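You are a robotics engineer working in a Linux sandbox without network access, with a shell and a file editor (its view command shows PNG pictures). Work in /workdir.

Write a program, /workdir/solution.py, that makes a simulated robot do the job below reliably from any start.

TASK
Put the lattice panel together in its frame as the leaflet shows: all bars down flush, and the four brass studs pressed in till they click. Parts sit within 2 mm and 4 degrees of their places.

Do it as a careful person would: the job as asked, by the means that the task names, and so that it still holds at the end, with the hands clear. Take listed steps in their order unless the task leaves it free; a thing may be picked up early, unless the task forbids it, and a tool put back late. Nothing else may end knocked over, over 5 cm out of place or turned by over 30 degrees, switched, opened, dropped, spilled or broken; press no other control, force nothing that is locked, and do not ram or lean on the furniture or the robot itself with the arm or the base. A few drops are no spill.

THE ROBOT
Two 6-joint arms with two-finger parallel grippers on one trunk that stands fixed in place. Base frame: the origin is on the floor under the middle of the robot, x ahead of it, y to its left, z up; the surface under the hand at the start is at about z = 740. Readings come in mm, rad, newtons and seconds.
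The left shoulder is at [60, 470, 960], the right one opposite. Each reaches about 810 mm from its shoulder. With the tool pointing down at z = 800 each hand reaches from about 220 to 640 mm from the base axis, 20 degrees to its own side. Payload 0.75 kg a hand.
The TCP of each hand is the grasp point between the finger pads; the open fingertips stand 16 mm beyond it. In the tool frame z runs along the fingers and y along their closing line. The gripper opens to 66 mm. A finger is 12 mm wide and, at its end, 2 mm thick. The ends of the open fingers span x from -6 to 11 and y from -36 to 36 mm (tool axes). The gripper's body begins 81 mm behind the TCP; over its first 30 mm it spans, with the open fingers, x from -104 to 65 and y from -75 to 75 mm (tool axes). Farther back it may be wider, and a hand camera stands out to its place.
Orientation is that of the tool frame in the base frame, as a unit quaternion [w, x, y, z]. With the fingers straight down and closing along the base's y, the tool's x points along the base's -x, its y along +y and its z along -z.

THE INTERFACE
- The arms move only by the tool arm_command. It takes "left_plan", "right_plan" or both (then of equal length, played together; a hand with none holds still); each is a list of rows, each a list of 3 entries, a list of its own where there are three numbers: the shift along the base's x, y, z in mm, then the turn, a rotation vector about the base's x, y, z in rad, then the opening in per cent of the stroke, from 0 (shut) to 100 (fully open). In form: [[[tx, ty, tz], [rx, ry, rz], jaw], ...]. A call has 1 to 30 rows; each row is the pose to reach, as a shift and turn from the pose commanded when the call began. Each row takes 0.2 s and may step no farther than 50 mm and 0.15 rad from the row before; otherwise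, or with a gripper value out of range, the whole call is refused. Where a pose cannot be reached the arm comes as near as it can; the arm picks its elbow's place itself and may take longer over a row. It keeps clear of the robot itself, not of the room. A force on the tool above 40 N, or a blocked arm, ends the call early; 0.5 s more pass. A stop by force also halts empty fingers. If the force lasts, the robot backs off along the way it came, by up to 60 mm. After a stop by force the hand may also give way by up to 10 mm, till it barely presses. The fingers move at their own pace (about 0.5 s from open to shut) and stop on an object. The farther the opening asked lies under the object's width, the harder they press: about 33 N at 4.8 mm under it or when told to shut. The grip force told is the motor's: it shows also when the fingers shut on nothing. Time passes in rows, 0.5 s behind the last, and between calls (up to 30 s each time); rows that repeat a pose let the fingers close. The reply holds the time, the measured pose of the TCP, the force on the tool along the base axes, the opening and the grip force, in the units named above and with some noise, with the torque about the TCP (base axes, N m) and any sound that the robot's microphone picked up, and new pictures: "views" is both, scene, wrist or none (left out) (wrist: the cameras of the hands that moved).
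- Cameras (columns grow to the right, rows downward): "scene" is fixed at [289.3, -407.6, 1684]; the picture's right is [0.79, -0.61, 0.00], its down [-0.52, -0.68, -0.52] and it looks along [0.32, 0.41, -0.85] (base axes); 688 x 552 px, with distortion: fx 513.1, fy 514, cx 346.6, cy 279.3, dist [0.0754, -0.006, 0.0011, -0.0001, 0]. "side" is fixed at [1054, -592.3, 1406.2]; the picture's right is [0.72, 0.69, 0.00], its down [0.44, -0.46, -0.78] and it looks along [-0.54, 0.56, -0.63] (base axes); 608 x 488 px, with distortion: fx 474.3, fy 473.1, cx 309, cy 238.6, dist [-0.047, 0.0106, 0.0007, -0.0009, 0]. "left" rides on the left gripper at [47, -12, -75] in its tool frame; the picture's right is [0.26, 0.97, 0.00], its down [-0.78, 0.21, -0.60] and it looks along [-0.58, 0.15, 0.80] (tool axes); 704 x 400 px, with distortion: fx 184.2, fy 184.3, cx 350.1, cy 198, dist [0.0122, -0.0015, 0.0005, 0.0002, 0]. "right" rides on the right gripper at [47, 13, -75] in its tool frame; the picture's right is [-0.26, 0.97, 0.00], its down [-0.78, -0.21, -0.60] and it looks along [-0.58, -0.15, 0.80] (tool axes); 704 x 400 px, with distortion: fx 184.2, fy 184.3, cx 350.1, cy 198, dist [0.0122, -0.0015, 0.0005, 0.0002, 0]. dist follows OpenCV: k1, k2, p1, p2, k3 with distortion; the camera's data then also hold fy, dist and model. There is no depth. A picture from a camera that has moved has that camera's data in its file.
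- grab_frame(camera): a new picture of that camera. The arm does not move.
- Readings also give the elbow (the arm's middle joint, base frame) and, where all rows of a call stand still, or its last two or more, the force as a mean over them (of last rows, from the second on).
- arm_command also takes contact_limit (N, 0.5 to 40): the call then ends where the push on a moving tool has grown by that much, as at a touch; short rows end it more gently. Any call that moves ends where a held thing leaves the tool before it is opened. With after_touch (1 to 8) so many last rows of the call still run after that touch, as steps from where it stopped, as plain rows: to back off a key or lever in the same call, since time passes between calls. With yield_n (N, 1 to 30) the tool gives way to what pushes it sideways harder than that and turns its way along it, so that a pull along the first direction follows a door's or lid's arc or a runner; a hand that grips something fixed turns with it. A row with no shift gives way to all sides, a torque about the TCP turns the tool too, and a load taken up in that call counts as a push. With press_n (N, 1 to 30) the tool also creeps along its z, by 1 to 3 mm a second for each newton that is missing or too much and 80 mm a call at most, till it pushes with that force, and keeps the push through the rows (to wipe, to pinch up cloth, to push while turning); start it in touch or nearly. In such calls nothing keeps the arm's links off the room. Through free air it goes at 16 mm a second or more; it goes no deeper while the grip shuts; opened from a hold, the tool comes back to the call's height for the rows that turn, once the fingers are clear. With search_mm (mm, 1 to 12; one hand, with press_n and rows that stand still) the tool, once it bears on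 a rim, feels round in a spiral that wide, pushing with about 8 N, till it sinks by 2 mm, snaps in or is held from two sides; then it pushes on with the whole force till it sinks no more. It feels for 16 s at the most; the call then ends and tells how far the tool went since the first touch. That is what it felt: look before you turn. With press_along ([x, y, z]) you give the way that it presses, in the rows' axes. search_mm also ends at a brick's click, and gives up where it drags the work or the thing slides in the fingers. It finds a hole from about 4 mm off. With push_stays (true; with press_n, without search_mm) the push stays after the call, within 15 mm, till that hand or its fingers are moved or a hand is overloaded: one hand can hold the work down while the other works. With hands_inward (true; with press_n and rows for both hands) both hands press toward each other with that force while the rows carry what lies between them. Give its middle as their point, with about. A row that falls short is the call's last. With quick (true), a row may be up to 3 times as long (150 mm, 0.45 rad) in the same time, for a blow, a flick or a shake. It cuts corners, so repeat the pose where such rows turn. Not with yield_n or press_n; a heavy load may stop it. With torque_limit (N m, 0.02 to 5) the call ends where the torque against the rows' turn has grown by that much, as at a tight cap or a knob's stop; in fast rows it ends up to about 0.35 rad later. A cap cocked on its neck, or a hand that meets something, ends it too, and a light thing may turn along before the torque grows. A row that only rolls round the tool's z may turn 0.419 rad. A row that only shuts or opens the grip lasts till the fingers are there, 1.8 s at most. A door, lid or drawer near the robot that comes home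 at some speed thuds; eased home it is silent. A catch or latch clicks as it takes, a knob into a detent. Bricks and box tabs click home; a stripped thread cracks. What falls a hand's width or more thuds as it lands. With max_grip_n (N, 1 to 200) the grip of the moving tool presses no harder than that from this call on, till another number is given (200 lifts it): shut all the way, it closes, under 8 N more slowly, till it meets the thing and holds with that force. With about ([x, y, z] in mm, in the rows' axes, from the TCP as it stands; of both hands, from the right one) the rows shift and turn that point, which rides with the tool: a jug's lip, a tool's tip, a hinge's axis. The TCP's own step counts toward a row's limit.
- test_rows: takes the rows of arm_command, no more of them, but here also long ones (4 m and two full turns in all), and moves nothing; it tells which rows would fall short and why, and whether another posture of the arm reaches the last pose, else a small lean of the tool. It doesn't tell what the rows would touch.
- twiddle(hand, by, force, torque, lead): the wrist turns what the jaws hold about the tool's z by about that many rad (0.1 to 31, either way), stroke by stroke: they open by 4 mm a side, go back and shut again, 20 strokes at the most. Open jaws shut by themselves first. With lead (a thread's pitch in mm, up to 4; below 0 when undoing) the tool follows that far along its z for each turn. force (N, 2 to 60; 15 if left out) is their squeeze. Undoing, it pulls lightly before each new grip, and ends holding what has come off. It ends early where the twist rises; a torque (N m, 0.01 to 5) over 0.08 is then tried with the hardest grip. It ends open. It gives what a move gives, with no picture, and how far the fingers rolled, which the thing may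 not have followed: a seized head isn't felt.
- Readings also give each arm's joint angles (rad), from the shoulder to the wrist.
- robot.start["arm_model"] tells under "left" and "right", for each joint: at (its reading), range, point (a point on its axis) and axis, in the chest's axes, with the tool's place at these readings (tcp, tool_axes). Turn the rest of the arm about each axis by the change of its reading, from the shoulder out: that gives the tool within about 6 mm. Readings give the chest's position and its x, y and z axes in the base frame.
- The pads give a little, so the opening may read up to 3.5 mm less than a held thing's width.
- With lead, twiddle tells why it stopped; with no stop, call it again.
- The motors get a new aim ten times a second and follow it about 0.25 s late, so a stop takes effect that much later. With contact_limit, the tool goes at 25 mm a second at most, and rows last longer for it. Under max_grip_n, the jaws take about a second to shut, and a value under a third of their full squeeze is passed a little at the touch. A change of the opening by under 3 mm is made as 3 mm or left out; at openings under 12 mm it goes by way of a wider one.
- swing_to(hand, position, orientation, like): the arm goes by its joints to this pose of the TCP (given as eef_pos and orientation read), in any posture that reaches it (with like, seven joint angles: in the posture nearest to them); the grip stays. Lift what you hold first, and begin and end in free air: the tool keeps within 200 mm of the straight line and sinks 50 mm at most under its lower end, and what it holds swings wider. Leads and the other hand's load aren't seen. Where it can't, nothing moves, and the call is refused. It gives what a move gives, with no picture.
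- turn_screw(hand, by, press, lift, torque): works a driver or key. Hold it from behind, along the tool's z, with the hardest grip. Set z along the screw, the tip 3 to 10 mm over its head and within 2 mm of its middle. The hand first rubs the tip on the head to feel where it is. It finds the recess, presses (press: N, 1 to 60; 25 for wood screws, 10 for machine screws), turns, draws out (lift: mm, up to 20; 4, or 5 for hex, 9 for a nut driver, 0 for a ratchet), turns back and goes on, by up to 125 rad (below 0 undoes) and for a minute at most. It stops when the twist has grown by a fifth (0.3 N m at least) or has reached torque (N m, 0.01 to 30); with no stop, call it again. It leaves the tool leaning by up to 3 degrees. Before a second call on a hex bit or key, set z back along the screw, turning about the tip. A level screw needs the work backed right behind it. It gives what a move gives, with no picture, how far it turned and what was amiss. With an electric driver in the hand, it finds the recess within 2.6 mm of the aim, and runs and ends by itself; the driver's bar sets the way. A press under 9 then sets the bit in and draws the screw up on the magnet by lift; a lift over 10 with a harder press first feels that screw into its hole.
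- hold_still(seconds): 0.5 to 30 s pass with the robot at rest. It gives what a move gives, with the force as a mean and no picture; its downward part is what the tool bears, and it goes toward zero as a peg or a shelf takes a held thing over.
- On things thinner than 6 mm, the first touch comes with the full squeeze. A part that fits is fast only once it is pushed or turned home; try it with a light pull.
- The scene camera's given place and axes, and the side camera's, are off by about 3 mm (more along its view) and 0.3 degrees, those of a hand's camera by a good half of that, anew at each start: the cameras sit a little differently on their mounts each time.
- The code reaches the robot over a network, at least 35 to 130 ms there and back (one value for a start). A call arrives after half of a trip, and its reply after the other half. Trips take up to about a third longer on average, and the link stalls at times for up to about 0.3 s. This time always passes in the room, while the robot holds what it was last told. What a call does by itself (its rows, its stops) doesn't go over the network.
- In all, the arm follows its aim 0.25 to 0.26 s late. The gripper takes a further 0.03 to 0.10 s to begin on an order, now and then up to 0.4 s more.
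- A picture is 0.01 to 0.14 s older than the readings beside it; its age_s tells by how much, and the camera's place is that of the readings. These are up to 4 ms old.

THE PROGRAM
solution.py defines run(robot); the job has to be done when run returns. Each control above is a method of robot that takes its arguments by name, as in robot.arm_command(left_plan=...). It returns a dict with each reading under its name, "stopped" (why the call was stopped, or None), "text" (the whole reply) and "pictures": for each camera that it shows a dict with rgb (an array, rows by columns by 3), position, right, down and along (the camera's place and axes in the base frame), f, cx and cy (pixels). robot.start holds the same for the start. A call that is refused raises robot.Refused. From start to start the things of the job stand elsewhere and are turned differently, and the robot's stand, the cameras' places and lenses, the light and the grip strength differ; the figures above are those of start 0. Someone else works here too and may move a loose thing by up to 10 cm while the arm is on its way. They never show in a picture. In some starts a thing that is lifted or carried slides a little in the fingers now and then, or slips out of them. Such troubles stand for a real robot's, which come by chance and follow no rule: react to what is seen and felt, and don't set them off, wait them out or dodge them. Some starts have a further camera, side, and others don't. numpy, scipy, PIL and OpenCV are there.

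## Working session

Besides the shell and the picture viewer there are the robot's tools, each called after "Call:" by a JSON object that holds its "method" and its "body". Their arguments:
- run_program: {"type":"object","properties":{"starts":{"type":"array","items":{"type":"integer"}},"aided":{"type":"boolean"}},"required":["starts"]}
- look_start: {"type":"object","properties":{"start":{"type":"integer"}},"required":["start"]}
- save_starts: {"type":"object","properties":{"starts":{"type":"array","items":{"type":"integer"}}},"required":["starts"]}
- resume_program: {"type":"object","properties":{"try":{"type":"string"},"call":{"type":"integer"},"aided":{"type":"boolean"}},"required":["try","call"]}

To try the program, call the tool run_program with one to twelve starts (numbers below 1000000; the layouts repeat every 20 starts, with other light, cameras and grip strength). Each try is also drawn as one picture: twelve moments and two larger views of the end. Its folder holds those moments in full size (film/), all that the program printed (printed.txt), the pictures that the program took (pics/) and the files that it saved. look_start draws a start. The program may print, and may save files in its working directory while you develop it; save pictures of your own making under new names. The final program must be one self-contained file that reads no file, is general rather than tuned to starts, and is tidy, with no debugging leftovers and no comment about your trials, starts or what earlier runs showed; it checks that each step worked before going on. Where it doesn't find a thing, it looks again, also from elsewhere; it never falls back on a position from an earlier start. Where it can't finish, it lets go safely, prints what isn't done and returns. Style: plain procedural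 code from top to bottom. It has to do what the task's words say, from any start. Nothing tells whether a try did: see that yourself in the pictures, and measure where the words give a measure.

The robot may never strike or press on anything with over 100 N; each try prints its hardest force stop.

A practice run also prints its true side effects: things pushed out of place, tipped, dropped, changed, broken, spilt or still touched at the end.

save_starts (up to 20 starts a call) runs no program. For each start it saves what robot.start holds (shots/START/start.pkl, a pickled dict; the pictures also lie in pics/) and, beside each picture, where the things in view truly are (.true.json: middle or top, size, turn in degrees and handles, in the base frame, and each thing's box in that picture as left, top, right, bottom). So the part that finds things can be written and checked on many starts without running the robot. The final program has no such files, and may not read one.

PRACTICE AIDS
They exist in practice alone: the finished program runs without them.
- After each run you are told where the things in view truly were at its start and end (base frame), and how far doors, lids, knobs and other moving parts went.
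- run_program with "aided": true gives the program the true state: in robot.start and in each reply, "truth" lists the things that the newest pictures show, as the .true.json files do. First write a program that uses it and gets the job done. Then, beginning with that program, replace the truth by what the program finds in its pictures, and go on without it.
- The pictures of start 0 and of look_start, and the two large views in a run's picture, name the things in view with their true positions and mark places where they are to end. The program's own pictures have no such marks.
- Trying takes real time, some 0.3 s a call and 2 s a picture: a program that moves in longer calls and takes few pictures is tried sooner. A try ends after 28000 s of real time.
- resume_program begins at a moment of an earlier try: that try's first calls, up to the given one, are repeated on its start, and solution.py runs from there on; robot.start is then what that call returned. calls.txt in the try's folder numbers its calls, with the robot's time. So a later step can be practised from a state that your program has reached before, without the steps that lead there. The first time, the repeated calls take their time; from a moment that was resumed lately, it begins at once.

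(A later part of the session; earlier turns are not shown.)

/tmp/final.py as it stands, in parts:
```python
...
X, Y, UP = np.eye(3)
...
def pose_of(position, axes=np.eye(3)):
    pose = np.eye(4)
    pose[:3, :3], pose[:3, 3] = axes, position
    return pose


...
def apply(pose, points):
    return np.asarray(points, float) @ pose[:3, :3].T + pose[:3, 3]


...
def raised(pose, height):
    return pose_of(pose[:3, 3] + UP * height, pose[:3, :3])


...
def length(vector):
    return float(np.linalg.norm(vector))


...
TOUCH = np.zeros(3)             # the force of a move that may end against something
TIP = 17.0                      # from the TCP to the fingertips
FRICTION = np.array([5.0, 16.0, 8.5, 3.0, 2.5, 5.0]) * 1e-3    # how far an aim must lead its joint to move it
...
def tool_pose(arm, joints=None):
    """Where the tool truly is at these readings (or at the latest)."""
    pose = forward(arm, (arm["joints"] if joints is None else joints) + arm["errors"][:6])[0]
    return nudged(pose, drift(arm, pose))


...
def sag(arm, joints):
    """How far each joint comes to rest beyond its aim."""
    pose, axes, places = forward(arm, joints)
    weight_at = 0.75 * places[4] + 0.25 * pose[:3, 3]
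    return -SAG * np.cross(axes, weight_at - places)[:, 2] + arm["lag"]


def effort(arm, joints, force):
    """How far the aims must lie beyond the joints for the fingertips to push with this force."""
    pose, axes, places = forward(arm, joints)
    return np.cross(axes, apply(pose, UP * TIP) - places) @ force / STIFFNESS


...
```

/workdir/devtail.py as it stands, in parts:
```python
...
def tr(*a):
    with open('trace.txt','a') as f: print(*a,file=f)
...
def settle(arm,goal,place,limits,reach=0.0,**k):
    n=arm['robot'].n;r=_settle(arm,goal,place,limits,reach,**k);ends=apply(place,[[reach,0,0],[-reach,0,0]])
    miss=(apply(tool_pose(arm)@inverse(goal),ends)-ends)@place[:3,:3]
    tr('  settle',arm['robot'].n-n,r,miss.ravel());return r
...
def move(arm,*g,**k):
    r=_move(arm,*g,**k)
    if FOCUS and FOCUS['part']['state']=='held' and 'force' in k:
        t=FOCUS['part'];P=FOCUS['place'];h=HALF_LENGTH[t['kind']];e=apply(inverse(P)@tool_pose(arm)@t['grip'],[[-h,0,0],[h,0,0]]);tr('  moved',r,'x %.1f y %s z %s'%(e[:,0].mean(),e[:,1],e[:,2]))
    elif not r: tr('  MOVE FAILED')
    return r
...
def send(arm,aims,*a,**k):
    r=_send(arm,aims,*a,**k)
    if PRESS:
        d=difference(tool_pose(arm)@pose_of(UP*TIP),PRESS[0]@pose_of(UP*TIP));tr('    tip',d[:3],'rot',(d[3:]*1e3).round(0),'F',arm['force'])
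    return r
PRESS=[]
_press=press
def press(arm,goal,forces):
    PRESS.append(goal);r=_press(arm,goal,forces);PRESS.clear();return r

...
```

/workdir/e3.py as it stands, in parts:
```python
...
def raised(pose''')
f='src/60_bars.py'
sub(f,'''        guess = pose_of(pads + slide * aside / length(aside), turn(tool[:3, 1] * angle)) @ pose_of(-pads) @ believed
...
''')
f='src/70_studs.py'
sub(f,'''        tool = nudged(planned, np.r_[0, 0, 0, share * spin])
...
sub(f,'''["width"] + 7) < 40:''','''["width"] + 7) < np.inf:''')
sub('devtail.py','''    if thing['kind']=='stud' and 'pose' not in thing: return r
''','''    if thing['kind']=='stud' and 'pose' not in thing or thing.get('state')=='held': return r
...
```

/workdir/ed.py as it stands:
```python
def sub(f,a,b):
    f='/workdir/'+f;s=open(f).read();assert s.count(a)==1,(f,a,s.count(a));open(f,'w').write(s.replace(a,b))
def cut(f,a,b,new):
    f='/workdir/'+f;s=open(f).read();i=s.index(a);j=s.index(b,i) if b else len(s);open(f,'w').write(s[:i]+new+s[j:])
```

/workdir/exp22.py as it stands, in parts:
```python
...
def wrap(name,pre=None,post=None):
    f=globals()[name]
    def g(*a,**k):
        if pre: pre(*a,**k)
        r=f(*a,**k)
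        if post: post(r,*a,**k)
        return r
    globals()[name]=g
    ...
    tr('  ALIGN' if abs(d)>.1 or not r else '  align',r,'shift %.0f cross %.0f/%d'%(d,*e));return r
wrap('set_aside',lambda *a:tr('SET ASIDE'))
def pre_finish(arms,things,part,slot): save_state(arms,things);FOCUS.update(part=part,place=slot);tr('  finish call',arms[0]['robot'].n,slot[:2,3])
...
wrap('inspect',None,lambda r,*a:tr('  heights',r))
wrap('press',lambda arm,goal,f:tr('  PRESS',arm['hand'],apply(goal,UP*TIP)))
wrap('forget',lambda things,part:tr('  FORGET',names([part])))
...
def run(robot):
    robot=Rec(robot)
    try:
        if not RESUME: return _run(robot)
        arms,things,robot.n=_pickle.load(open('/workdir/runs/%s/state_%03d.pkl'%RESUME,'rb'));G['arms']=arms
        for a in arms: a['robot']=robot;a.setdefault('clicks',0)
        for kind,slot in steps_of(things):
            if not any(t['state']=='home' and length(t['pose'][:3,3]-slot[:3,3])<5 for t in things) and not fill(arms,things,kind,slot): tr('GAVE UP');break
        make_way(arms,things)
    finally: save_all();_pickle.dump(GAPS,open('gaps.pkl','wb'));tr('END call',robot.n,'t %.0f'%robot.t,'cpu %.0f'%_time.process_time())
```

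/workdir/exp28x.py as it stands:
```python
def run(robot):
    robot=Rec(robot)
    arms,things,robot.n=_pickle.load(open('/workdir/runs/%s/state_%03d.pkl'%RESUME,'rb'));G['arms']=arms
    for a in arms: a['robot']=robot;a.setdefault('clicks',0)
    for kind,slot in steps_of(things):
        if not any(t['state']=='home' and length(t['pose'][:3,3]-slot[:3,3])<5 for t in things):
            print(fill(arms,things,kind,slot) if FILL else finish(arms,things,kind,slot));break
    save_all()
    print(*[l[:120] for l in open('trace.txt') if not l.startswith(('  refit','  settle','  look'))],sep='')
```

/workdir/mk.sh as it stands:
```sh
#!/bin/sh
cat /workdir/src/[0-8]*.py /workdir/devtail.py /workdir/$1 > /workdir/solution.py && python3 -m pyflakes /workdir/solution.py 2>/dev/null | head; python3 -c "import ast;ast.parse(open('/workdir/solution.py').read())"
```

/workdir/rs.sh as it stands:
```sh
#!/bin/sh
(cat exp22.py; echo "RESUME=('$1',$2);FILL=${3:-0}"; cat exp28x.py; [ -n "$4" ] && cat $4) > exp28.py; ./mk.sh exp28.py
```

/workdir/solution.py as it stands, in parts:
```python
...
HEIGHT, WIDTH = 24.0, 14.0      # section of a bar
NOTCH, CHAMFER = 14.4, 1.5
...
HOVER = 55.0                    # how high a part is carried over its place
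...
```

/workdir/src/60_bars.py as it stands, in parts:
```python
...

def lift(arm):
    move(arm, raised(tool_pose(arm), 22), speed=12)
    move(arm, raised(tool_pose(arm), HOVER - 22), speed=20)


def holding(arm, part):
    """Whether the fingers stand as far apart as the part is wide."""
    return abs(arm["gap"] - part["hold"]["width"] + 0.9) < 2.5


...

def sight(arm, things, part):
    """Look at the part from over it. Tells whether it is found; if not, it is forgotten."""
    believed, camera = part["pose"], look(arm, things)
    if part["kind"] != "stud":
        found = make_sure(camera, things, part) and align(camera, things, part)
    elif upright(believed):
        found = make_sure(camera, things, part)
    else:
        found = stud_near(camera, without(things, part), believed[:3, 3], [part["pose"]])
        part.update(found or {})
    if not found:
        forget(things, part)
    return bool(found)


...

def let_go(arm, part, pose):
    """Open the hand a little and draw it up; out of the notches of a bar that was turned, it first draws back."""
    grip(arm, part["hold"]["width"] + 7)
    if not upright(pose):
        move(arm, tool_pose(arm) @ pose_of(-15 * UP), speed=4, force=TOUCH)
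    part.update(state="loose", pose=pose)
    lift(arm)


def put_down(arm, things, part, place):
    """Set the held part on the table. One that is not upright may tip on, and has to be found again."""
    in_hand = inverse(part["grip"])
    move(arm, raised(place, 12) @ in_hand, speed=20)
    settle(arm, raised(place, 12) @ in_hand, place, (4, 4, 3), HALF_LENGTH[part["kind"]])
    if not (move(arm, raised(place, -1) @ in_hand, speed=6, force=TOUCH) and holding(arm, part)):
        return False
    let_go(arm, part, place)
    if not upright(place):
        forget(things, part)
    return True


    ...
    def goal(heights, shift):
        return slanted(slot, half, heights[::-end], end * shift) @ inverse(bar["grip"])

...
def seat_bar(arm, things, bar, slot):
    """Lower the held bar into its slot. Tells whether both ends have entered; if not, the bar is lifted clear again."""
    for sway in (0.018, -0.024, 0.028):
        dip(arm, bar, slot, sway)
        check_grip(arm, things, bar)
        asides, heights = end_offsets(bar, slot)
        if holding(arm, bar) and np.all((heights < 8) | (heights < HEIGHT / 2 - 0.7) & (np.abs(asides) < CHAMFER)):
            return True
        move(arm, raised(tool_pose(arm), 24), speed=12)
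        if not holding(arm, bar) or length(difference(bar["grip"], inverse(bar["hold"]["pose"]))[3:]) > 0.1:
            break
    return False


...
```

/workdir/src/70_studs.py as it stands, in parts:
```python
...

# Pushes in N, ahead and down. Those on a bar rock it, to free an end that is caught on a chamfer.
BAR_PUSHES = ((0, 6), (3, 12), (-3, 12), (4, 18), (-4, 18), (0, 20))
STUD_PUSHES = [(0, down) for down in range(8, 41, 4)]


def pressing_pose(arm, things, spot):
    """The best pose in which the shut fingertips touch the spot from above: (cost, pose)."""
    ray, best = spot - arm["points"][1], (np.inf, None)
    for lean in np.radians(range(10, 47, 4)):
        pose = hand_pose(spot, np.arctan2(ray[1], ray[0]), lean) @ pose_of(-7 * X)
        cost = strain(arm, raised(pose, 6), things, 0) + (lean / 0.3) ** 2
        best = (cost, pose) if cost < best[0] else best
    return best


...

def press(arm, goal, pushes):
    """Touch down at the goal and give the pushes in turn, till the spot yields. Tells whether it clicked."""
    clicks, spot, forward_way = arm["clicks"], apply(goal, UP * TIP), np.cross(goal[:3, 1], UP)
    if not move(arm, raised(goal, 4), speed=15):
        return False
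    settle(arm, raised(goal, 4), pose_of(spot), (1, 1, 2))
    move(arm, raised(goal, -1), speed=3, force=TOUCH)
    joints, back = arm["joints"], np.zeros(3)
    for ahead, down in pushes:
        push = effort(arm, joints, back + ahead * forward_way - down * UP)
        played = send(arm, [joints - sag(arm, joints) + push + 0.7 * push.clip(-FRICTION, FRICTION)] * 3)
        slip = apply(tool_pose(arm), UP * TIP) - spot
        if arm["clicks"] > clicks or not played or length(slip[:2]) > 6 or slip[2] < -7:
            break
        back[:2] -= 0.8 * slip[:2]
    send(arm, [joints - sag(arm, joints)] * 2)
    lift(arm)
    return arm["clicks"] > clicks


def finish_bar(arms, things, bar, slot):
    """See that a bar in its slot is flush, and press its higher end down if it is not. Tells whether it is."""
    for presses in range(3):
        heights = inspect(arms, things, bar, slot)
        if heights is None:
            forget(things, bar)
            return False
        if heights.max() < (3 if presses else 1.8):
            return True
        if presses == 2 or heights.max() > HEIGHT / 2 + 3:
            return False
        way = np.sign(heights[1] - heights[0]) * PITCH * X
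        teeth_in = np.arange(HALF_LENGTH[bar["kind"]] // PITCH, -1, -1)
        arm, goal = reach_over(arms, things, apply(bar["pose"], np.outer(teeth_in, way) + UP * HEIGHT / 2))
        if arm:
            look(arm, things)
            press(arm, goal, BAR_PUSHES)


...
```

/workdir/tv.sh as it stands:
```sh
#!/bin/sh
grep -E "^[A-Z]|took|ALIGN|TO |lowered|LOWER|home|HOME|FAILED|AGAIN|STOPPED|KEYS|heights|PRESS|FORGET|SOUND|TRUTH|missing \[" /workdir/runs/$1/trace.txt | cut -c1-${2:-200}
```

Call:
{"method": "resume_program", "body": {"try": "027_start117", "call": 132}}

```text
start 117: the program ran to its end; ended at 289 s after 23 calls; force stops 0; side effects: none; picture: runs/035_start117/film.png
truly, at the start (base frame, mm): long teak bar middle [612.0, -182.0, 752.0], turned 1.0 degrees; long teak bar middle [519.0, -221.0, 752.0], turned -3.0 degrees; long teak bar middle [575.0, -266.0, 752.0], turned -1.0 degrees; long teak bar middle [569.0, -316.0, 752.0], turned 3.0 degrees; short ash bar middle [394.0, 284.0, 752.0], turned -102.0 degrees; short ash bar middle [506.0, 419.0, 752.0], turned -92.0 degrees; short ash bar middle [559.0, 368.0, 752.0], turned -90.0 degrees; short ash bar middle [601.0, 343.0, 752.0], turned -94.0 degrees; short ash bar middle [668.0, 376.0, 752.0], turned -92.0 degrees; short ash bar middle [762.0, 394.0, 752.0], turned -109.0 degrees; brass stud middle [509.0, -380.0, 758.0], turned -90.0 degrees; brass stud middle [561.0, -380.0, 758.0], turned -90.0 degrees; brass stud middle [613.0, -380.0, 758.0], turned -90.0 degrees; brass stud middle [665.0, -380.0, 758.0], turned -90.0 degrees; lattice frame middle [572.0, 40.0, 752.0], turned -90.0 degrees
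truly, at the end (base frame, mm): long teak bar middle [509.0, 40.0, 752.0], turned 90.0 degrees; long teak bar middle [551.0, 40.0, 752.0], turned 90.0 degrees; long teak bar middle [575.0, -266.0, 752.0], turned -1.0 degrees; long teak bar middle [594.0, 40.0, 752.0], turned 90.0 degrees; short ash bar middle [394.0, 284.0, 752.0], turned -102.0 degrees; short ash bar middle [506.0, 419.0, 752.0], turned -92.0 degrees; short ash bar middle [559.0, 368.0, 752.0], turned -90.0 degrees; short ash bar middle [601.0, 343.0, 752.0], turned -94.0 degrees; short ash bar middle [668.0, 376.0, 752.0], turned -92.0 degrees; short ash bar middle [762.0, 394.0, 752.0], turned -109.0 degrees; brass stud middle [509.0, -380.0, 758.0], turned -90.0 degrees; brass stud middle [561.0, -380.0, 758.0], turned -90.0 degrees; brass stud middle [613.0, -380.0, 758.0], turned -90.0 degrees; brass stud middle [665.0, -380.0, 758.0], turned -90.0 degrees; lattice frame middle [573.0, 40.0, 752.0], turned -90.0 degrees; leaflet middle [845.0, 50.0, 873.0], turned -91.0 degrees
True
  finish call 132 [598.6  41.8]
  heights [ 0.4 10.5]
  PRESS right [603.5 -80.1 776.7]
    tip [-1.  -2.6  3.3] rot [-4.  4. -2.] F [-0.6 -1.1 -0.8]
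    tip [-0.5 -1.   6.6] rot [-1.  5.  2.] F [-8.8 -5.5  1.2]
    tip [-0.2 -1.5  2.7] rot [-7.  7.  2.] F [-6.5 -3.8 -0.8]
    tip [-0.2 -1.6  1.4] rot [-5.  6.  1.] F [-0.6  0.5 -1.3]
    tip [-0.8 -1.4  0.2] rot [ 0.  3. -0.] F [-4.5 -2.  -1.6]
    tip [-0.3 -2.5  1. ] rot [-5.  1. -1.] F [-0.3  0.3 -1.8]
    tip [ 0.8  0.4 -0.7] rot [ 3. -3.  3.] F [ 7.5  5.1 -1. ]
    tip [ 1.   0.4 -1.1] rot [ 3. -5.  4.] F [8.5 7.6 4.7]
    tip [ 0.3  0.3 -1.2] rot [-2. -4.  7.] F [ 2.6  2.7 12. ]
    tip [-2.7 -2.2 -1.6] rot [-21.   8.  12.] F [ 6.9  4.9 12.3]
    tip [-2.3 -1.9 -1.7] rot [-17.   4.  12.] F [-3.9 -4.3 19.3]
    tip [ -9.6  -4.5 -13.9] rot [-39.  32.  15.] F [ 1.2 -0.6 15.6]
    tip [-2.9  1.2 -6.2] rot [-9.  5.  6.] F [-2.9 -2.6 -1.4]
    tip [-2.3  1.4 18.6] rot [-2. -2.  6.] F [ 6.8  3.7 -0.5]
    tip [-4.3  0.1 50.4] rot [-2.  1.  5.] F [-3.2 -1.4 -1.4]
  heights [ 0.6 -0.2]
  home
```

```bash
cd /workdir; ./rs.sh 030_start119 68
```

```text
(no output)
```

Call:
{"method": "resume_program", "body": {"try": "030_start119", "call": 68}}

```text
start 119: the program ran to its end; ended at 190 s after 19 calls; force stops 1, the hardest at 40 N; side effects: none; picture: runs/036_start119/film.png
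truly, at the start (base frame, mm): long teak bar middle [685.0, -189.0, 752.0], turned -1.0 degrees; long teak bar middle [609.0, -239.0, 752.0], turned -1.0 degrees; long teak bar middle [600.0, -273.0, 752.0], turned 1.0 degrees; long teak bar middle [583.0, -320.0, 752.0], turned -4.0 degrees; short ash bar middle [362.0, 331.0, 752.0], turned -112.0 degrees; short ash bar middle [458.0, 388.0, 752.0], turned -87.0 degrees; short ash bar middle [541.0, 359.0, 752.0], turned -70.0 degrees; short ash bar middle [614.0, 388.0, 752.0], turned -89.0 degrees; short ash bar middle [654.0, 360.0, 752.0], turned -93.0 degrees; short ash bar middle [707.0, 373.0, 752.0], turned -92.0 degrees; brass stud middle [509.0, -380.0, 758.0], turned -90.0 degrees; brass stud middle [561.0, -380.0, 758.0], turned -90.0 degrees; brass stud middle [613.0, -380.0, 758.0], turned -90.0 degrees; brass stud middle [665.0, -380.0, 758.0], turned -90.0 degrees; lattice frame middle [572.0, 40.0, 752.0], turned -90.0 degrees
truly, at the end (base frame, mm): long teak bar middle [510.0, 41.0, 752.0], turned 90.0 degrees; long teak bar middle [609.0, -239.0, 752.0], turned -1.0 degrees; long teak bar middle [551.0, 41.0, 752.0], turned 90.0 degrees; long teak bar middle [583.0, -320.0, 752.0], turned -4.0 degrees; short ash bar middle [362.0, 331.0, 752.0], turned -112.0 degrees; short ash bar middle [458.0, 388.0, 752.0], turned -87.0 degrees; short ash bar middle [541.0, 359.0, 752.0], turned -70.0 degrees; short ash bar middle [614.0, 388.0, 752.0], turned -89.0 degrees; short ash bar middle [654.0, 360.0, 752.0], turned -93.0 degrees; short ash bar middle [707.0, 373.0, 752.0], turned -92.0 degrees; brass stud middle [509.0, -380.0, 758.0], turned -90.0 degrees; brass stud middle [561.0,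 -380.0, 758.0], turned -90.0 degrees; brass stud middle [613.0, -380.0, 758.0], turned -90.0 degrees; brass stud middle [665.0, -380.0, 758.0], turned -90.0 degrees; lattice frame middle [572.0, 41.0, 752.0], turned -90.0 degrees; leaflet middle [836.0, 61.0, 873.0], turned -91.0 degrees
True
  finish call 68 [549.1  45.2]
  heights [11.   1.2]
  PRESS left [554.8 167.2 775.3]
    tip [-0.5  0.7  2. ] rot [3. 2. 0.] F [-1.3  1.4 -1.4]
    tip [ 0.9 -0.5 -1.6] rot [-3. -4.  1.] F [ 5.6 -3.8  0.1]
    tip [ 0.3 -0.3 -2.4] rot [-6. -3.  2.] F [-2.2  0.9  7. ]
    tip [ 0.3 -0.3 -2.5] rot [-6. -3.  2.] F [-2.4  1.3 16.4]
    tip [-1.2  0.6 -2.3] rot [-3.  5.  3.] F [ 5.3 -1.8 13.1]
    tip [-0.7  0.4 -2.6] rot [-4.  3.  3.] F [-6.   1.9 22.1]
    tip [-1.1  0.7 -2.7] rot [-3.  7.  5.] F [ 4.  -2.5 15.7]
    tip [-0.8  0.6 -2.8] rot [-3.  8.  6.] F [-6.1  3.9 21.7]
   STOPPED call 82 stopped in row 2 (left hand): the force on the tool passed its limit at 40 N (the readings are from a    tip [ -4.5   2.4 -12.9] rot [ 8. 19.  4.] F [ 1.3 -0.7 -0.9]
    tip [-4.   2.4  9.3] rot [10. 18.  3.] F [ 3.3 -2.4 -0.2]
    tip [-3.   2.2 42.9] rot [ 9. 16.  3.] F [ 4.5 -2.7  0.2]
  heights [-0.4  1.1]
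  home
```

```bash
cd /workdir; ./rs.sh 032_start144 218
```

```text
(no output)
```

Call:
{"method": "resume_program", "body": {"try": "032_start144", "call": 218}}

```text
start 144: the program ran to its end; ended at 480 s after 31 calls; force stops 0; side effects: none; picture: runs/037_start144/film.png
truly, at the start (base frame, mm): long teak bar middle [611.0, -187.0, 752.0], turned 2.0 degrees; long teak bar middle [582.0, -228.0, 752.0], turned 0.0 degrees; long teak bar middle [624.0, -277.0, 752.0], turned -1.0 degrees; long teak bar middle [595.0, -322.0, 752.0], turned -2.0 degrees; short ash bar middle [427.0, 373.0, 752.0], turned -80.0 degrees; short ash bar middle [491.0, 385.0, 752.0], turned -91.0 degrees; short ash bar middle [554.0, 401.0, 752.0], turned -82.0 degrees; short ash bar middle [619.0, 363.0, 752.0], turned -91.0 degrees; short ash bar middle [656.0, 364.0, 752.0], turned -91.0 degrees; short ash bar middle [726.0, 386.0, 752.0], turned -81.0 degrees; brass stud middle [509.0, -380.0, 758.0], turned -90.0 degrees; brass stud middle [561.0, -380.0, 758.0], turned -90.0 degrees; brass stud middle [613.0, -380.0, 758.0], turned -90.0 degrees; brass stud middle [665.0, -380.0, 758.0], turned -90.0 degrees; lattice frame middle [572.0, 40.0, 752.0], turned -90.0 degrees
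truly, at the end (base frame, mm): long teak bar middle [634.0, 39.0, 752.0], turned 90.0 degrees; long teak bar middle [550.0, 39.0, 752.0], turned 90.0 degrees; long teak bar middle [592.0, 39.0, 752.0], turned 90.0 degrees; long teak bar middle [508.0, 39.0, 752.0], turned 90.0 degrees; short ash bar middle [427.0, 373.0, 752.0], turned -80.0 degrees; short ash bar middle [491.0, 385.0, 752.0], turned -91.0 degrees; short ash bar middle [571.0, 60.0, 752.0], turned 0.0 degrees; short ash bar middle [571.0, 18.0, 752.0], turned 0.0 degrees; short ash bar middle [656.0, 364.0, 752.0], turned -91.0 degrees; short ash bar middle [726.0, 386.0, 752.0], turned -81.0 degrees; brass stud middle [509.0, -380.0, 758.0], turned -90.0 degrees; brass stud middle [561.0, -380.0, 758.0], turned -90.0 degrees; brass stud middle [613.0, -380.0, 758.0], turned -90.0 degrees; brass stud middle [665.0, -380.0, 758.0], turned -90.0 degrees; lattice frame middle [571.0, 39.0, 752.0], turned -90.0 degrees; leaflet middle [841.0, 40.0, 873.0], turned -90.0 degrees
True
  finish call 218 [578.4  66.6]
  heights [ 1.5 10.2]
  PRESS left [666.3  63.4 777.8]
    tip [-0.3  1.7  2.1] rot [5. 6. 5.] F [-0.3  0.5 -0.9]
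    tip [0.1 1.1 2.6] rot [ 6.  0. -0.] F [-2.7  2.9 -1.2]
    tip [ 0.4 -0.7  4.5] rot [-6.  1.  2.] F [-0.9 -1.1 -1. ]
    tip [ 1.  -0.4  2. ] rot [-5. -1.  3.] F [ 1.3 -1.5  1.2]
    tip [0.4 0.2 1.3] rot [-2.  5.  6.] F [ 4.9 -2.9  7.5]
    tip [-0.1  0.4  0.9] rot [-9. 14. 10.] F [ 3.7 -0.8 11.1]
    tip [-2.8  1.5  0.2] rot [-1. 29. 11.] F [ 8.5 -3.8 14. ]
    tip [-2.7  1.7  0. ] rot [-2. 29. 11.] F [-3.4  3.4 17.7]
    tip [-2.8  1.5  0. ] rot [-3. 30. 11.] F [ 9.  -4.7 17.3]
    tip [-2.6  1.9  0.1] rot [-2. 29. 12.] F [ 2.2 -1.5 20.5]
    tip [0.5 0.1 3.5] rot [-6.  0.  8.] F [-2.7  3.2  1. ]
    tip [-0.3  1.3 24.7] rot [-4.  1.  8.] F [-4.8  3.9  1.1]
    tip [ 0.1  0.4 58.1] rot [-6. -2.  5.] F [ 7.1 -6.4 -1. ]
  heights [ 1.3 10.3]
  PRESS left [666.2  63.4 777.9]
    tip [ 1.3 -0.8  5. ] rot [-4. -5.  2.] F [ 7.3 -5.7 -0.9]
    tip [-0.7  0.6  1.6] rot [-0.  2.  2.] F [ 0.9 -1.5 -2.1]
    tip [0.3 0.  4.5] rot [1. 0. 2.] F [-1.6  0.1  0.6]
    tip [0.3 0.2 1.9] rot [ 1. -0.  4.] F [-0.5  0.4 -0.9]
    tip [-4.7  3.4 -9. ] rot [15. 31.  8.] F [ 0.3 -0.4  5.1]
    tip [-2.6  1.3 -5.7] rot [ 6. 16.  4.] F [-1.2  0.  -1.9]
    tip [-2.1  1.5 15.3] rot [ 9. 12.  4.] F [ 5.5 -4.6 -1.4]
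    tip [-0.7  2.  49.9] rot [9. 7. 9.] F [ 9.1 -6.8 -0.5]
  heights [-0.3  0.6]
  home
```

```bash
cd /workdir; ./rs.sh 031_start137 191
```

```text
(no output)
```

Call:
{"method": "resume_program", "body": {"try": "031_start137", "call": 191}}

```text
start 137: the program ran to its end; ended at 388 s after 15 calls; force stops 0; side effects: none; picture: runs/038_start137/film.png
truly, at the start (base frame, mm): long teak bar middle [612.0, -182.0, 752.0], turned 1.0 degrees; long teak bar middle [519.0, -221.0, 752.0], turned -3.0 degrees; long teak bar middle [575.0, -266.0, 752.0], turned -1.0 degrees; long teak bar middle [569.0, -316.0, 752.0], turned 3.0 degrees; short ash bar middle [394.0, 284.0, 752.0], turned -102.0 degrees; short ash bar middle [506.0, 419.0, 752.0], turned -92.0 degrees; short ash bar middle [559.0, 368.0, 752.0], turned -90.0 degrees; short ash bar middle [601.0, 343.0, 752.0], turned -94.0 degrees; short ash bar middle [668.0, 376.0, 752.0], turned -92.0 degrees; short ash bar middle [762.0, 394.0, 752.0], turned -109.0 degrees; brass stud middle [509.0, -380.0, 758.0], turned -90.0 degrees; brass stud middle [561.0, -380.0, 758.0], turned -90.0 degrees; brass stud middle [613.0, -380.0, 758.0], turned -90.0 degrees; brass stud middle [665.0, -380.0, 758.0], turned -90.0 degrees; lattice frame middle [572.0, 40.0, 752.0], turned -90.0 degrees
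truly, at the end (base frame, mm): long teak bar middle [508.0, 39.0, 752.0], turned 90.0 degrees; long teak bar middle [550.0, 39.0, 752.0], turned 90.0 degrees; long teak bar middle [634.0, 39.0, 752.0], turned 90.0 degrees; long teak bar middle [592.0, 39.0, 752.0], turned 90.0 degrees; short ash bar middle [394.0, 284.0, 752.0], turned -102.0 degrees; short ash bar middle [506.0, 419.0, 752.0], turned -92.0 degrees; short ash bar middle [559.0, 368.0, 752.0], turned -90.0 degrees; short ash bar middle [571.0, 18.0, 752.0], turned 0.0 degrees; short ash bar middle [668.0, 376.0, 752.0], turned -92.0 degrees; short ash bar middle [762.0, 394.0, 752.0], turned -109.0 degrees; brass stud middle [509.0, -380.0, 758.0], turned -90.0 degrees; brass stud middle [561.0, -380.0, 758.0], turned -90.0 degrees; brass stud middle [613.0, -380.0, 758.0], turned -90.0 degrees; brass stud middle [665.0, -380.0, 758.0], turned -90.0 degrees; lattice frame middle [571.0, 39.0, 752.0], turned -90.0 degrees; leaflet middle [845.0, 50.0, 873.0], turned -91.0 degrees
True
  finish call 191 [567.8  17.8]
  heights [ 2.1 10.3]
  PRESS left [613.3  14.5 776.4]
    tip [-0.1  1.3  3. ] rot [2. 6. 3.] F [-5.1  5.6  0.8]
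    tip [0.7 1.2 4.1] rot [ 6. -0. -0.] F [-0.7  0.2 -0.2]
    tip [1.3 0.3 4. ] rot [ 1. -8. -2.] F [ 7.9 -5.4 -0.9]
    tip [-0.7  0.3  2.6] rot [-1.  6.  1.] F [-0.1 -0.1  0.1]
    tip [ 1.1  0.8 -0.7] rot [ 3. -4.  1.] F [ 1.7 -0.9 -0.8]
    tip [-2.3  3.6 -7.6] rot [19. 11.  0.] F [ 0.5 -0.9  6.2]
    tip [-1.2  3.  -5.8] rot [14.  3.  0.] F [-0.6  0.2 -0.7]
    tip [-1.4  3.6 14.7] rot [14.  2.  1.] F [-0.5  0.8 -1.6]
    tip [-1.6  4.  47.4] rot [17.  4.  2.] F [ 3.4 -1.4 -1.3]
  heights [ 0.1 -0.1]
  home
```

```bash
cd /workdir; python3 - <<'E'
from ed import *
f='src/70_studs.py'
cut(f,'# Pushes in N,','def pressing_pose','')
cut(f,'def press(','    send(arm, [joints - sag(arm, joints)] * 2)','''def press(arm, goal, forces, rub=0.0):
    """Touch down at the goal and push harder step by step, with the tips kept on the spot. Tells whether it clicked.

    With rub, the tips first go lightly so far to and fro: that frees the end of a bar that is caught on a chamfer.
    """
    clicks, spot, touching = arm["clicks"], apply(goal, UP * TIP), raised(goal, -1)
    if not move(arm, raised(goal, 4), speed=15):
        return False
    settle(arm, raised(goal, 4), pose_of(spot), (1, 1, 2))
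    move(arm, touching, speed=3, force=TOUCH)
    if rub:
        stroke = rub * np.cross(goal[:3, 1], UP)
        move(arm, *[pose_of(way * stroke) @ touching for way in (1, -1, 1, -1, 0)], speed=4, force=-4 * UP)
    joints, back = arm["joints"], np.zeros(3)
    for force in forces:
        push = effort(arm, joints, back - UP * force)
        played = send(arm, [joints - sag(arm, joints) + push + 0.7 * push.clip(-FRICTION, FRICTION)] * 3)
        slip = (apply(tool_pose(arm), UP * TIP) - spot) * [1, 1, 0]
        if arm["clicks"] > clicks or not played or length(slip) > 6:
            break
        back -= 0.8 * slip
''')
sub(f,'press(arm, goal, BAR_PUSHES)','press(arm, goal, (5, 10, 15), rub=5)')
sub(f,'STUD_PUSHES','range(8, 41, 4)')
sub('devtail.py','''def press(arm,goal,forces):
    PRESS.append(goal);r=_press(arm,goal,forces)''','''def press(arm,goal,forces,**k):
    PRESS.append(goal);r=_press(arm,goal,forces,**k)''')
sub('exp22.py',"lambda arm,goal,f:tr(","lambda arm,goal,f,**k:tr(")
E
./rs.sh 032_start150 70
```

```text
(no output)
```

Call:
{"method": "resume_program", "body": {"try": "032_start150", "call": 70}}

```text
start 150: the program ran to its end; ended at 208 s after 19 calls; force stops 0; side effects: none; picture: runs/039_start150/film.png
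truly, at the start (base frame, mm): long teak bar middle [578.0, -183.0, 752.0], turned 3.0 degrees; long teak bar middle [596.0, -234.0, 752.0], turned -2.0 degrees; long teak bar middle [592.0, -278.0, 752.0], turned -2.0 degrees; long teak bar middle [482.0, -328.0, 752.0], turned -3.0 degrees; short ash bar middle [380.0, 331.0, 752.0], turned -102.0 degrees; short ash bar middle [482.0, 418.0, 752.0], turned -74.0 degrees; short ash bar middle [567.0, 373.0, 752.0], turned -91.0 degrees; short ash bar middle [608.0, 361.0, 752.0], turned -96.0 degrees; short ash bar middle [667.0, 373.0, 752.0], turned -88.0 degrees; short ash bar middle [740.0, 397.0, 752.0], turned -96.0 degrees; brass stud middle [509.0, -380.0, 758.0], turned -90.0 degrees; brass stud middle [561.0, -380.0, 758.0], turned -90.0 degrees; brass stud middle [613.0, -380.0, 758.0], turned -90.0 degrees; brass stud middle [665.0, -380.0, 758.0], turned -90.0 degrees; lattice frame middle [572.0, 40.0, 752.0], turned -90.0 degrees
truly, at the end (base frame, mm): long teak bar middle [510.0, 41.0, 752.0], turned 90.0 degrees; long teak bar middle [533.0, -185.0, 752.0], turned -2.0 degrees; long teak bar middle [592.0, -278.0, 752.0], turned -2.0 degrees; long teak bar middle [552.0, 41.0, 752.0], turned -90.0 degrees; short ash bar middle [380.0, 331.0, 752.0], turned -102.0 degrees; short ash bar middle [482.0, 418.0, 752.0], turned -74.0 degrees; short ash bar middle [567.0, 373.0, 752.0], turned -91.0 degrees; short ash bar middle [608.0, 361.0, 752.0], turned -96.0 degrees; short ash bar middle [667.0, 373.0, 752.0], turned -88.0 degrees; short ash bar middle [740.0, 397.0, 752.0], turned -96.0 degrees; brass stud middle [509.0, -380.0, 758.0], turned -90.0 degrees; brass stud middle [561.0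, -380.0, 758.0], turned -90.0 degrees; brass stud middle [613.0, -380.0, 758.0], turned -90.0 degrees; brass stud middle [665.0, -380.0, 758.0], turned -90.0 degrees; lattice frame middle [573.0, 41.0, 752.0], turned -90.0 degrees; leaflet middle [848.0, 54.0, 873.0], turned -90.0 degrees
True
  finish call 70 [553.   37.3]
  heights [10.2  0.8]
  PRESS left [558.5 159.3 774.6]
    tip [-0.8  0.2  1.5] rot [ 5.  5. -3.] F [-2.   0.2 -0.9]
    tip [ 0.1 -1.   3.6] rot [-3. -1. -2.] F [-1.6  0.8 -0.5]
    tip [ 1.1 -0.7  4. ] rot [-2. -5.  2.] F [ 4.1 -3.4 -0.6]
    tip [-0.3 -0.1  2.1] rot [-1. -1.  2.] F [-0.3 -0.2 -0.9]
    tip [ 0.5 -0.6  0.7] rot [-1. -1.  2.] F [ 1.8 -0.9  0. ]
    tip [-0.9  0.9  0.4] rot [ 3.  4. -4.] F [ 4.  -3.   4.3]
    tip [-0.5  0.6  0.3] rot [ 6. -1. -7.] F [ 2.3 -1.8  3.8]
    tip [-0.6  0.6  0.1] rot [ 6. -0. -8.] F [-1.7  1.7 10.3]
    tip [-0.6  0.7 -0. ] rot [ 8. -0. -9.] F [-2.5  1.8 15.3]
    tip [ -5.5   2.8 -10. ] rot [16. 24. -5.] F [-0.5 -0.3 -4.6]
    tip [-4.9  2.2 12.6] rot [12. 22. -4.] F [ 4.5 -2.9 -0.6]
    tip [-4.4  1.6 45.2] rot [ 9. 18. -5.] F [ 5.  -3.5  0.2]
  heights [0.5 0.2]
  home
```

```bash
cd /workdir; ./rs.sh 030_start119 68
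```

```text
(no output)
```

Call:
{"method": "resume_program", "body": {"try": "030_start119", "call": 68}}

```text
start 119: the program ran to its end; ended at 187 s after 14 calls; force stops 0; side effects: none; picture: runs/040_start119/film.png
truly, at the start (base frame, mm): long teak bar middle [685.0, -189.0, 752.0], turned -1.0 degrees; long teak bar middle [609.0, -239.0, 752.0], turned -1.0 degrees; long teak bar middle [600.0, -273.0, 752.0], turned 1.0 degrees; long teak bar middle [583.0, -320.0, 752.0], turned -4.0 degrees; short ash bar middle [362.0, 331.0, 752.0], turned -112.0 degrees; short ash bar middle [458.0, 388.0, 752.0], turned -87.0 degrees; short ash bar middle [541.0, 359.0, 752.0], turned -70.0 degrees; short ash bar middle [614.0, 388.0, 752.0], turned -89.0 degrees; short ash bar middle [654.0, 360.0, 752.0], turned -93.0 degrees; short ash bar middle [707.0, 373.0, 752.0], turned -92.0 degrees; brass stud middle [509.0, -380.0, 758.0], turned -90.0 degrees; brass stud middle [561.0, -380.0, 758.0], turned -90.0 degrees; brass stud middle [613.0, -380.0, 758.0], turned -90.0 degrees; brass stud middle [665.0, -380.0, 758.0], turned -90.0 degrees; lattice frame middle [572.0, 40.0, 752.0], turned -90.0 degrees
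truly, at the end (base frame, mm): long teak bar middle [510.0, 41.0, 752.0], turned 90.0 degrees; long teak bar middle [609.0, -239.0, 752.0], turned -1.0 degrees; long teak bar middle [552.0, 41.0, 752.0], turned 90.0 degrees; long teak bar middle [583.0, -320.0, 752.0], turned -4.0 degrees; short ash bar middle [362.0, 331.0, 752.0], turned -112.0 degrees; short ash bar middle [458.0, 388.0, 752.0], turned -87.0 degrees; short ash bar middle [541.0, 359.0, 752.0], turned -70.0 degrees; short ash bar middle [614.0, 388.0, 752.0], turned -89.0 degrees; short ash bar middle [654.0, 360.0, 752.0], turned -93.0 degrees; short ash bar middle [707.0, 373.0, 752.0], turned -92.0 degrees; brass stud middle [509.0, -380.0, 758.0], turned -90.0 degrees; brass stud middle [561.0, -380.0, 758.0], turned -90.0 degrees; brass stud middle [613.0, -380.0, 758.0], turned -90.0 degrees; brass stud middle [665.0, -380.0, 758.0], turned -90.0 degrees; lattice frame middle [573.0, 41.0, 752.0], turned -90.0 degrees; leaflet middle [836.0, 61.0, 873.0], turned -91.0 degrees
True
  finish call 68 [549.1  45.2]
  heights [11.1  0.9]
  PRESS left [554.9 167.2 775.4]
    tip [-0.1  0.9  2.3] rot [3. 3. 0.] F [-1.7  1.1 -1.3]
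    tip [ 0.1  0.9 -2. ] rot [2. 1. 1.] F [-0.8  0.3  0.5]
    tip [-3.7  1.3 -8.4] rot [ 5. 17.  1.] F [-1.2  1.  -0.3]
    tip [ -6.5   3.1 -13.1] rot [12. 28.  1.] F [0.2 0.  3.2]
    tip [ -5.8   2.4 -12.3] rot [10. 26.  1.] F [-4.9  3.6 -1.8]
    tip [-4.6  2.1 10.6] rot [10. 22.  0.] F [ 7.3 -4.8  0.1]
    tip [-3.9  2.1 43.3] rot [10. 20.  0.] F [ 7.8 -4.8  0. ]
  heights [-0.1  0.4]
  home
```

```bash
cd /workdir; ./rs.sh 032_start144 218
```

```text
(no output)
```

Call:
{"method": "resume_program", "body": {"try": "032_start144", "call": 218}}

```text
start 144: the program ran to its end; ended at 461 s after 15 calls; force stops 0; side effects: none; picture: runs/041_start144/film.png
truly, at the start (base frame, mm): long teak bar middle [611.0, -187.0, 752.0], turned 2.0 degrees; long teak bar middle [582.0, -228.0, 752.0], turned 0.0 degrees; long teak bar middle [624.0, -277.0, 752.0], turned -1.0 degrees; long teak bar middle [595.0, -322.0, 752.0], turned -2.0 degrees; short ash bar middle [427.0, 373.0, 752.0], turned -80.0 degrees; short ash bar middle [491.0, 385.0, 752.0], turned -91.0 degrees; short ash bar middle [554.0, 401.0, 752.0], turned -82.0 degrees; short ash bar middle [619.0, 363.0, 752.0], turned -91.0 degrees; short ash bar middle [656.0, 364.0, 752.0], turned -91.0 degrees; short ash bar middle [726.0, 386.0, 752.0], turned -81.0 degrees; brass stud middle [509.0, -380.0, 758.0], turned -90.0 degrees; brass stud middle [561.0, -380.0, 758.0], turned -90.0 degrees; brass stud middle [613.0, -380.0, 758.0], turned -90.0 degrees; brass stud middle [665.0, -380.0, 758.0], turned -90.0 degrees; lattice frame middle [572.0, 40.0, 752.0], turned -90.0 degrees
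truly, at the end (base frame, mm): long teak bar middle [634.0, 39.0, 752.0], turned 90.0 degrees; long teak bar middle [550.0, 39.0, 752.0], turned 90.0 degrees; long teak bar middle [592.0, 39.0, 752.0], turned 90.0 degrees; long teak bar middle [508.0, 39.0, 752.0], turned 90.0 degrees; short ash bar middle [427.0, 373.0, 752.0], turned -80.0 degrees; short ash bar middle [491.0, 385.0, 752.0], turned -91.0 degrees; short ash bar middle [571.0, 60.0, 752.0], turned 0.0 degrees; short ash bar middle [571.0, 18.0, 752.0], turned 0.0 degrees; short ash bar middle [656.0, 364.0, 752.0], turned -91.0 degrees; short ash bar middle [726.0, 386.0, 752.0], turned -81.0 degrees; brass stud middle [509.0, -380.0, 758.0], turned -90.0 degrees; brass stud middle [561.0, -380.0, 758.0], turned -90.0 degrees; brass stud middle [613.0, -380.0, 758.0], turned -90.0 degrees; brass stud middle [665.0, -380.0, 758.0], turned -90.0 degrees; lattice frame middle [571.0, 39.0, 752.0], turned -90.0 degrees; leaflet middle [841.0, 40.0, 873.0], turned -90.0 degrees
True
  finish call 218 [578.4  66.6]
  heights [1.5 9.9]
  PRESS left [666.2  63.3 777.6]
    tip [-0.2  0.9  3.2] rot [2. 5. 3.] F [-2.8  1.7 -1. ]
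    tip [0.8 0.5 1.7] rot [ 3. -3. -1.] F [ 0.9  0.1 -0.2]
    tip [-4.6  2.5 -8.5] rot [15. 27. -0.] F [-3.8  2.6  1.9]
    tip [-5.2  2.8 -9. ] rot [12. 35.  5.] F [ 1.1 -1.8  5.6]
    tip [-5.1  2.9 -9.3] rot [13. 34.  6.] F [ 5.2 -4.7  9.1]
    tip [-5.2  3.  -9.2] rot [12. 35.  3.] F [-4.7  1.5 13.3]
    tip [-4.5  3.1 -8.1] rot [15. 29.  2.] F [-3.2  2.3 -0.2]
    tip [-5.1  2.6 12.8] rot [15. 35.  1.] F [-1.  -0.2 -0.1]
    tip [-5.4  2.3 44.9] rot [14. 40.  0.] F [-4.8  3.4 -0.5]
  heights [ 0.1 -0.4]
  home
```

```bash
cd /workdir; python3 - <<'E'
from ed import *
f='src/70_studs.py'
sub(f,'rub=5)','rub=8)')
E
./rs.sh 032_start150 70
```

```text
(no output)
```

Call:
{"method": "resume_program", "body": {"try": "032_start150", "call": 70}}

```text
start 150: the program ran to its end; ended at 205 s after 15 calls; force stops 0; side effects: none; picture: runs/042_start150/film.png
truly, at the start (base frame, mm): long teak bar middle [578.0, -183.0, 752.0], turned 3.0 degrees; long teak bar middle [596.0, -234.0, 752.0], turned -2.0 degrees; long teak bar middle [592.0, -278.0, 752.0], turned -2.0 degrees; long teak bar middle [482.0, -328.0, 752.0], turned -3.0 degrees; short ash bar middle [380.0, 331.0, 752.0], turned -102.0 degrees; short ash bar middle [482.0, 418.0, 752.0], turned -74.0 degrees; short ash bar middle [567.0, 373.0, 752.0], turned -91.0 degrees; short ash bar middle [608.0, 361.0, 752.0], turned -96.0 degrees; short ash bar middle [667.0, 373.0, 752.0], turned -88.0 degrees; short ash bar middle [740.0, 397.0, 752.0], turned -96.0 degrees; brass stud middle [509.0, -380.0, 758.0], turned -90.0 degrees; brass stud middle [561.0, -380.0, 758.0], turned -90.0 degrees; brass stud middle [613.0, -380.0, 758.0], turned -90.0 degrees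; brass stud middle [665.0, -380.0, 758.0], turned -90.0 degrees; lattice frame middle [572.0, 40.0, 752.0], turned -90.0 degrees
truly, at the end (base frame, mm): long teak bar middle [510.0, 41.0, 752.0], turned 90.0 degrees; long teak bar middle [533.0, -185.0, 752.0], turned -2.0 degrees; long teak bar middle [592.0, -278.0, 752.0], turned -2.0 degrees; long teak bar middle [552.0, 41.0, 752.0], turned -90.0 degrees; short ash bar middle [380.0, 331.0, 752.0], turned -102.0 degrees; short ash bar middle [482.0, 418.0, 752.0], turned -74.0 degrees; short ash bar middle [567.0, 373.0, 752.0], turned -91.0 degrees; short ash bar middle [608.0, 361.0, 752.0], turned -96.0 degrees; short ash bar middle [667.0, 373.0, 752.0], turned -88.0 degrees; short ash bar middle [740.0, 397.0, 752.0], turned -96.0 degrees; brass stud middle [509.0, -380.0, 758.0], turned -90.0 degrees; brass stud middle [561.0, -380.0, 758.0], turned -90.0 degrees; brass stud middle [613.0, -380.0, 758.0], turned -90.0 degrees; brass stud middle [665.0, -380.0, 758.0], turned -90.0 degrees; lattice frame middle [573.0, 41.0, 752.0], turned -90.0 degrees; leaflet middle [848.0, 54.0, 873.0], turned -90.0 degrees
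True
  finish call 70 [553.   37.3]
  heights [10.2  0.8]
  PRESS left [558.5 159.3 774.6]
    tip [-0.8  0.2  1.5] rot [ 5.  5. -3.] F [-2.   0.2 -0.9]
    tip [-0.8 -0.4  3. ] rot [-1.  2. -1.] F [-1.7  0.9 -0.8]
    tip [ 1.2 -1.   0.6] rot [-4. -6.  0.] F [ 0.8 -1.2  0. ]
    tip [-4.2  3.6 -9.4] rot [13. 18. -2.] F [-2.2  2.1 -1.2]
    tip [ -5.1   4.  -10.3] rot [15. 21. -3.] F [-1.4  0.4  4.8]
    tip [ -4.4   3.6 -10. ] rot [12. 18. -1.] F [-0.4 -0.6 -0.8]
    tip [-2.9  2.7 11.8] rot [10. 13. -2.] F [ 9.2 -4.7 -1. ]
    tip [-1.3  2.3 44.8] rot [ 7. 10. -0.] F [ 7.7 -4.1  0.8]
  heights [0.5 0.1]
  home
```

```bash
cd /workdir; ./rs.sh 027_start117 132
```

```text
(no output)
```

Call:
{"method": "resume_program", "body": {"try": "027_start117", "call": 132}}

```text
start 117: the program ran to its end; ended at 286 s after 17 calls; force stops 0; side effects: none; picture: runs/043_start117/film.png
truly, at the start (base frame, mm): long teak bar middle [612.0, -182.0, 752.0], turned 1.0 degrees; long teak bar middle [519.0, -221.0, 752.0], turned -3.0 degrees; long teak bar middle [575.0, -266.0, 752.0], turned -1.0 degrees; long teak bar middle [569.0, -316.0, 752.0], turned 3.0 degrees; short ash bar middle [394.0, 284.0, 752.0], turned -102.0 degrees; short ash bar middle [506.0, 419.0, 752.0], turned -92.0 degrees; short ash bar middle [559.0, 368.0, 752.0], turned -90.0 degrees; short ash bar middle [601.0, 343.0, 752.0], turned -94.0 degrees; short ash bar middle [668.0, 376.0, 752.0], turned -92.0 degrees; short ash bar middle [762.0, 394.0, 752.0], turned -109.0 degrees; brass stud middle [509.0, -380.0, 758.0], turned -90.0 degrees; brass stud middle [561.0, -380.0, 758.0], turned -90.0 degrees; brass stud middle [613.0, -380.0, 758.0], turned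 -90.0 degrees; brass stud middle [665.0, -380.0, 758.0], turned -90.0 degrees; lattice frame middle [572.0, 40.0, 752.0], turned -90.0 degrees
truly, at the end (base frame, mm): long teak bar middle [509.0, 39.0, 752.0], turned 90.0 degrees; long teak bar middle [551.0, 39.0, 752.0], turned 90.0 degrees; long teak bar middle [575.0, -266.0, 752.0], turned -1.0 degrees; long teak bar middle [594.0, 40.0, 752.0], turned 90.0 degrees; short ash bar middle [394.0, 284.0, 752.0], turned -102.0 degrees; short ash bar middle [506.0, 419.0, 752.0], turned -92.0 degrees; short ash bar middle [559.0, 368.0, 752.0], turned -90.0 degrees; short ash bar middle [601.0, 343.0, 752.0], turned -94.0 degrees; short ash bar middle [668.0, 376.0, 752.0], turned -92.0 degrees; short ash bar middle [762.0, 394.0, 752.0], turned -109.0 degrees; brass stud middle [509.0, -380.0, 758.0], turned -90.0 degrees; brass stud middle [561.0, -380.0, 758.0], turned -90.0 degrees; brass stud middle [613.0, -380.0, 758.0], turned -90.0 degrees; brass stud middle [665.0, -380.0, 758.0], turned -90.0 degrees; lattice frame middle [573.0, 39.0, 752.0], turned -90.0 degrees; leaflet middle [845.0, 50.0, 873.0], turned -91.0 degrees
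True
  finish call 132 [598.6  41.8]
  heights [ 0.5 10.4]
  PRESS right [603.6 -80.1 776.7]
    tip [-0.9 -1.6  3.8] rot [ 1.  3. -2.] F [ 2.9  2.4 -0.7]
    tip [-0.7 -1.   6.7] rot [-1.  5.  3.] F [-8.8 -5.8 -0.6]
    tip [-0.6 -0.9  4.6] rot [-3.  8.  3.] F [-6.6 -5.7 -0.3]
    tip [ 0.9 -0.6 -0.7] rot [ 0.  3. -2.] F [-1.6 -1.   1. ]
    tip [ -4.8  -4.  -11.1] rot [-20.  21.   1.] F [-6.7 -4.6 -0.6]
    tip [ -5.3  -4.3 -11.3] rot [-22.  21.   3.] F [4.7 4.3 6.5]
    tip [ -5.1  -4.4 -11.2] rot [-21.  20.   2.] F [ 2.3  2.  -0.2]
    tip [-4.4 -5.  11.8] rot [-23.  16.   3.] F [-0.3 -0.5 -0.9]
    tip [-2.9 -4.6 43.3] rot [-27.  17.   2.] F [-1.1 -0.5 -2.2]
  heights [ 0.5 -0.2]
  home
```

```bash
cd /workdir; python3 - <<'E'
from ed import *
f='src/60_bars.py'
cut(f,'def lift(arm):','def holding(','''def comes_free(arm):
    """Draw the hand up a little. Tells whether it came; if what it holds is stuck, it goes back and pulls no more."""
    start = tool_pose(arm)
    stuck = move(arm, raised(start, 23), speed=12) and tool_pose(arm)[2, 3] < start[2, 3] + 8
    if stuck:
        move(arm, start, speed=12, force=TOUCH)
    return not stuck


def lift(arm):
    """Raise the hand to the carrying height. Tells whether it came free."""
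    free = comes_free(arm)
    if free:
        move(arm, raised(tool_pose(arm), HOVER - 23), speed=20)
    return free


''')
sub(f,'''    lift(arm)
    return part["state"] == "held" and holding(arm, part)
''','''    if not lift(arm) and part["state"] == "held":
        let_go(arm, part, place)
    return part["state"] == "held" and holding(arm, part)
''')
sub(f,'''        if holding(arm, bar) and np.all((heights < 8) | (heights < HEIGHT / 2 - 0.7) & (np.abs(asides) < CHAMFER)):
            return True
        move(arm, raised(tool_pose(arm), 24), speed=12)
''','''        entered = np.all((heights < 8) | (heights < HEIGHT / 2 - 0.7) & (np.abs(asides) < CHAMFER))
        if holding(arm, bar) and entered or not comes_free(arm):
            return True
''')
s=open('/workdir/'+f).read();i=s.index('def let_go(');j=s.index('def put_down(');g=s[i:j];s=s[:i]+s[j:];k=s.index('def sight(');open('/workdir/'+f,'w').write(s[:k]+g+s[k:])
f='src/70_studs.py'
sub(f,'''    for presses in range(3):
        heights = inspect''','''    for presses in range(4):
        heights = inspect''')
sub(f,'presses == 2 or heights','presses == 3 or heights')
sub('exp22.py',"wrap('set_aside',","wrap('comes_free',None,lambda r,arm:None if r else tr('  STUCK'))\nwrap('set_aside',")
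sub('tv.sh','HOME|','HOME|STUCK|')
E
./rs.sh 032_start150 98 1 ; cat >> solution.py <<'E'
_fb=finish_bar;N=[0]
def finish_bar(*a):
    N[0]+=1
    return N[0]>3 and _fb(*a)
E
```

```text
(no output)
```

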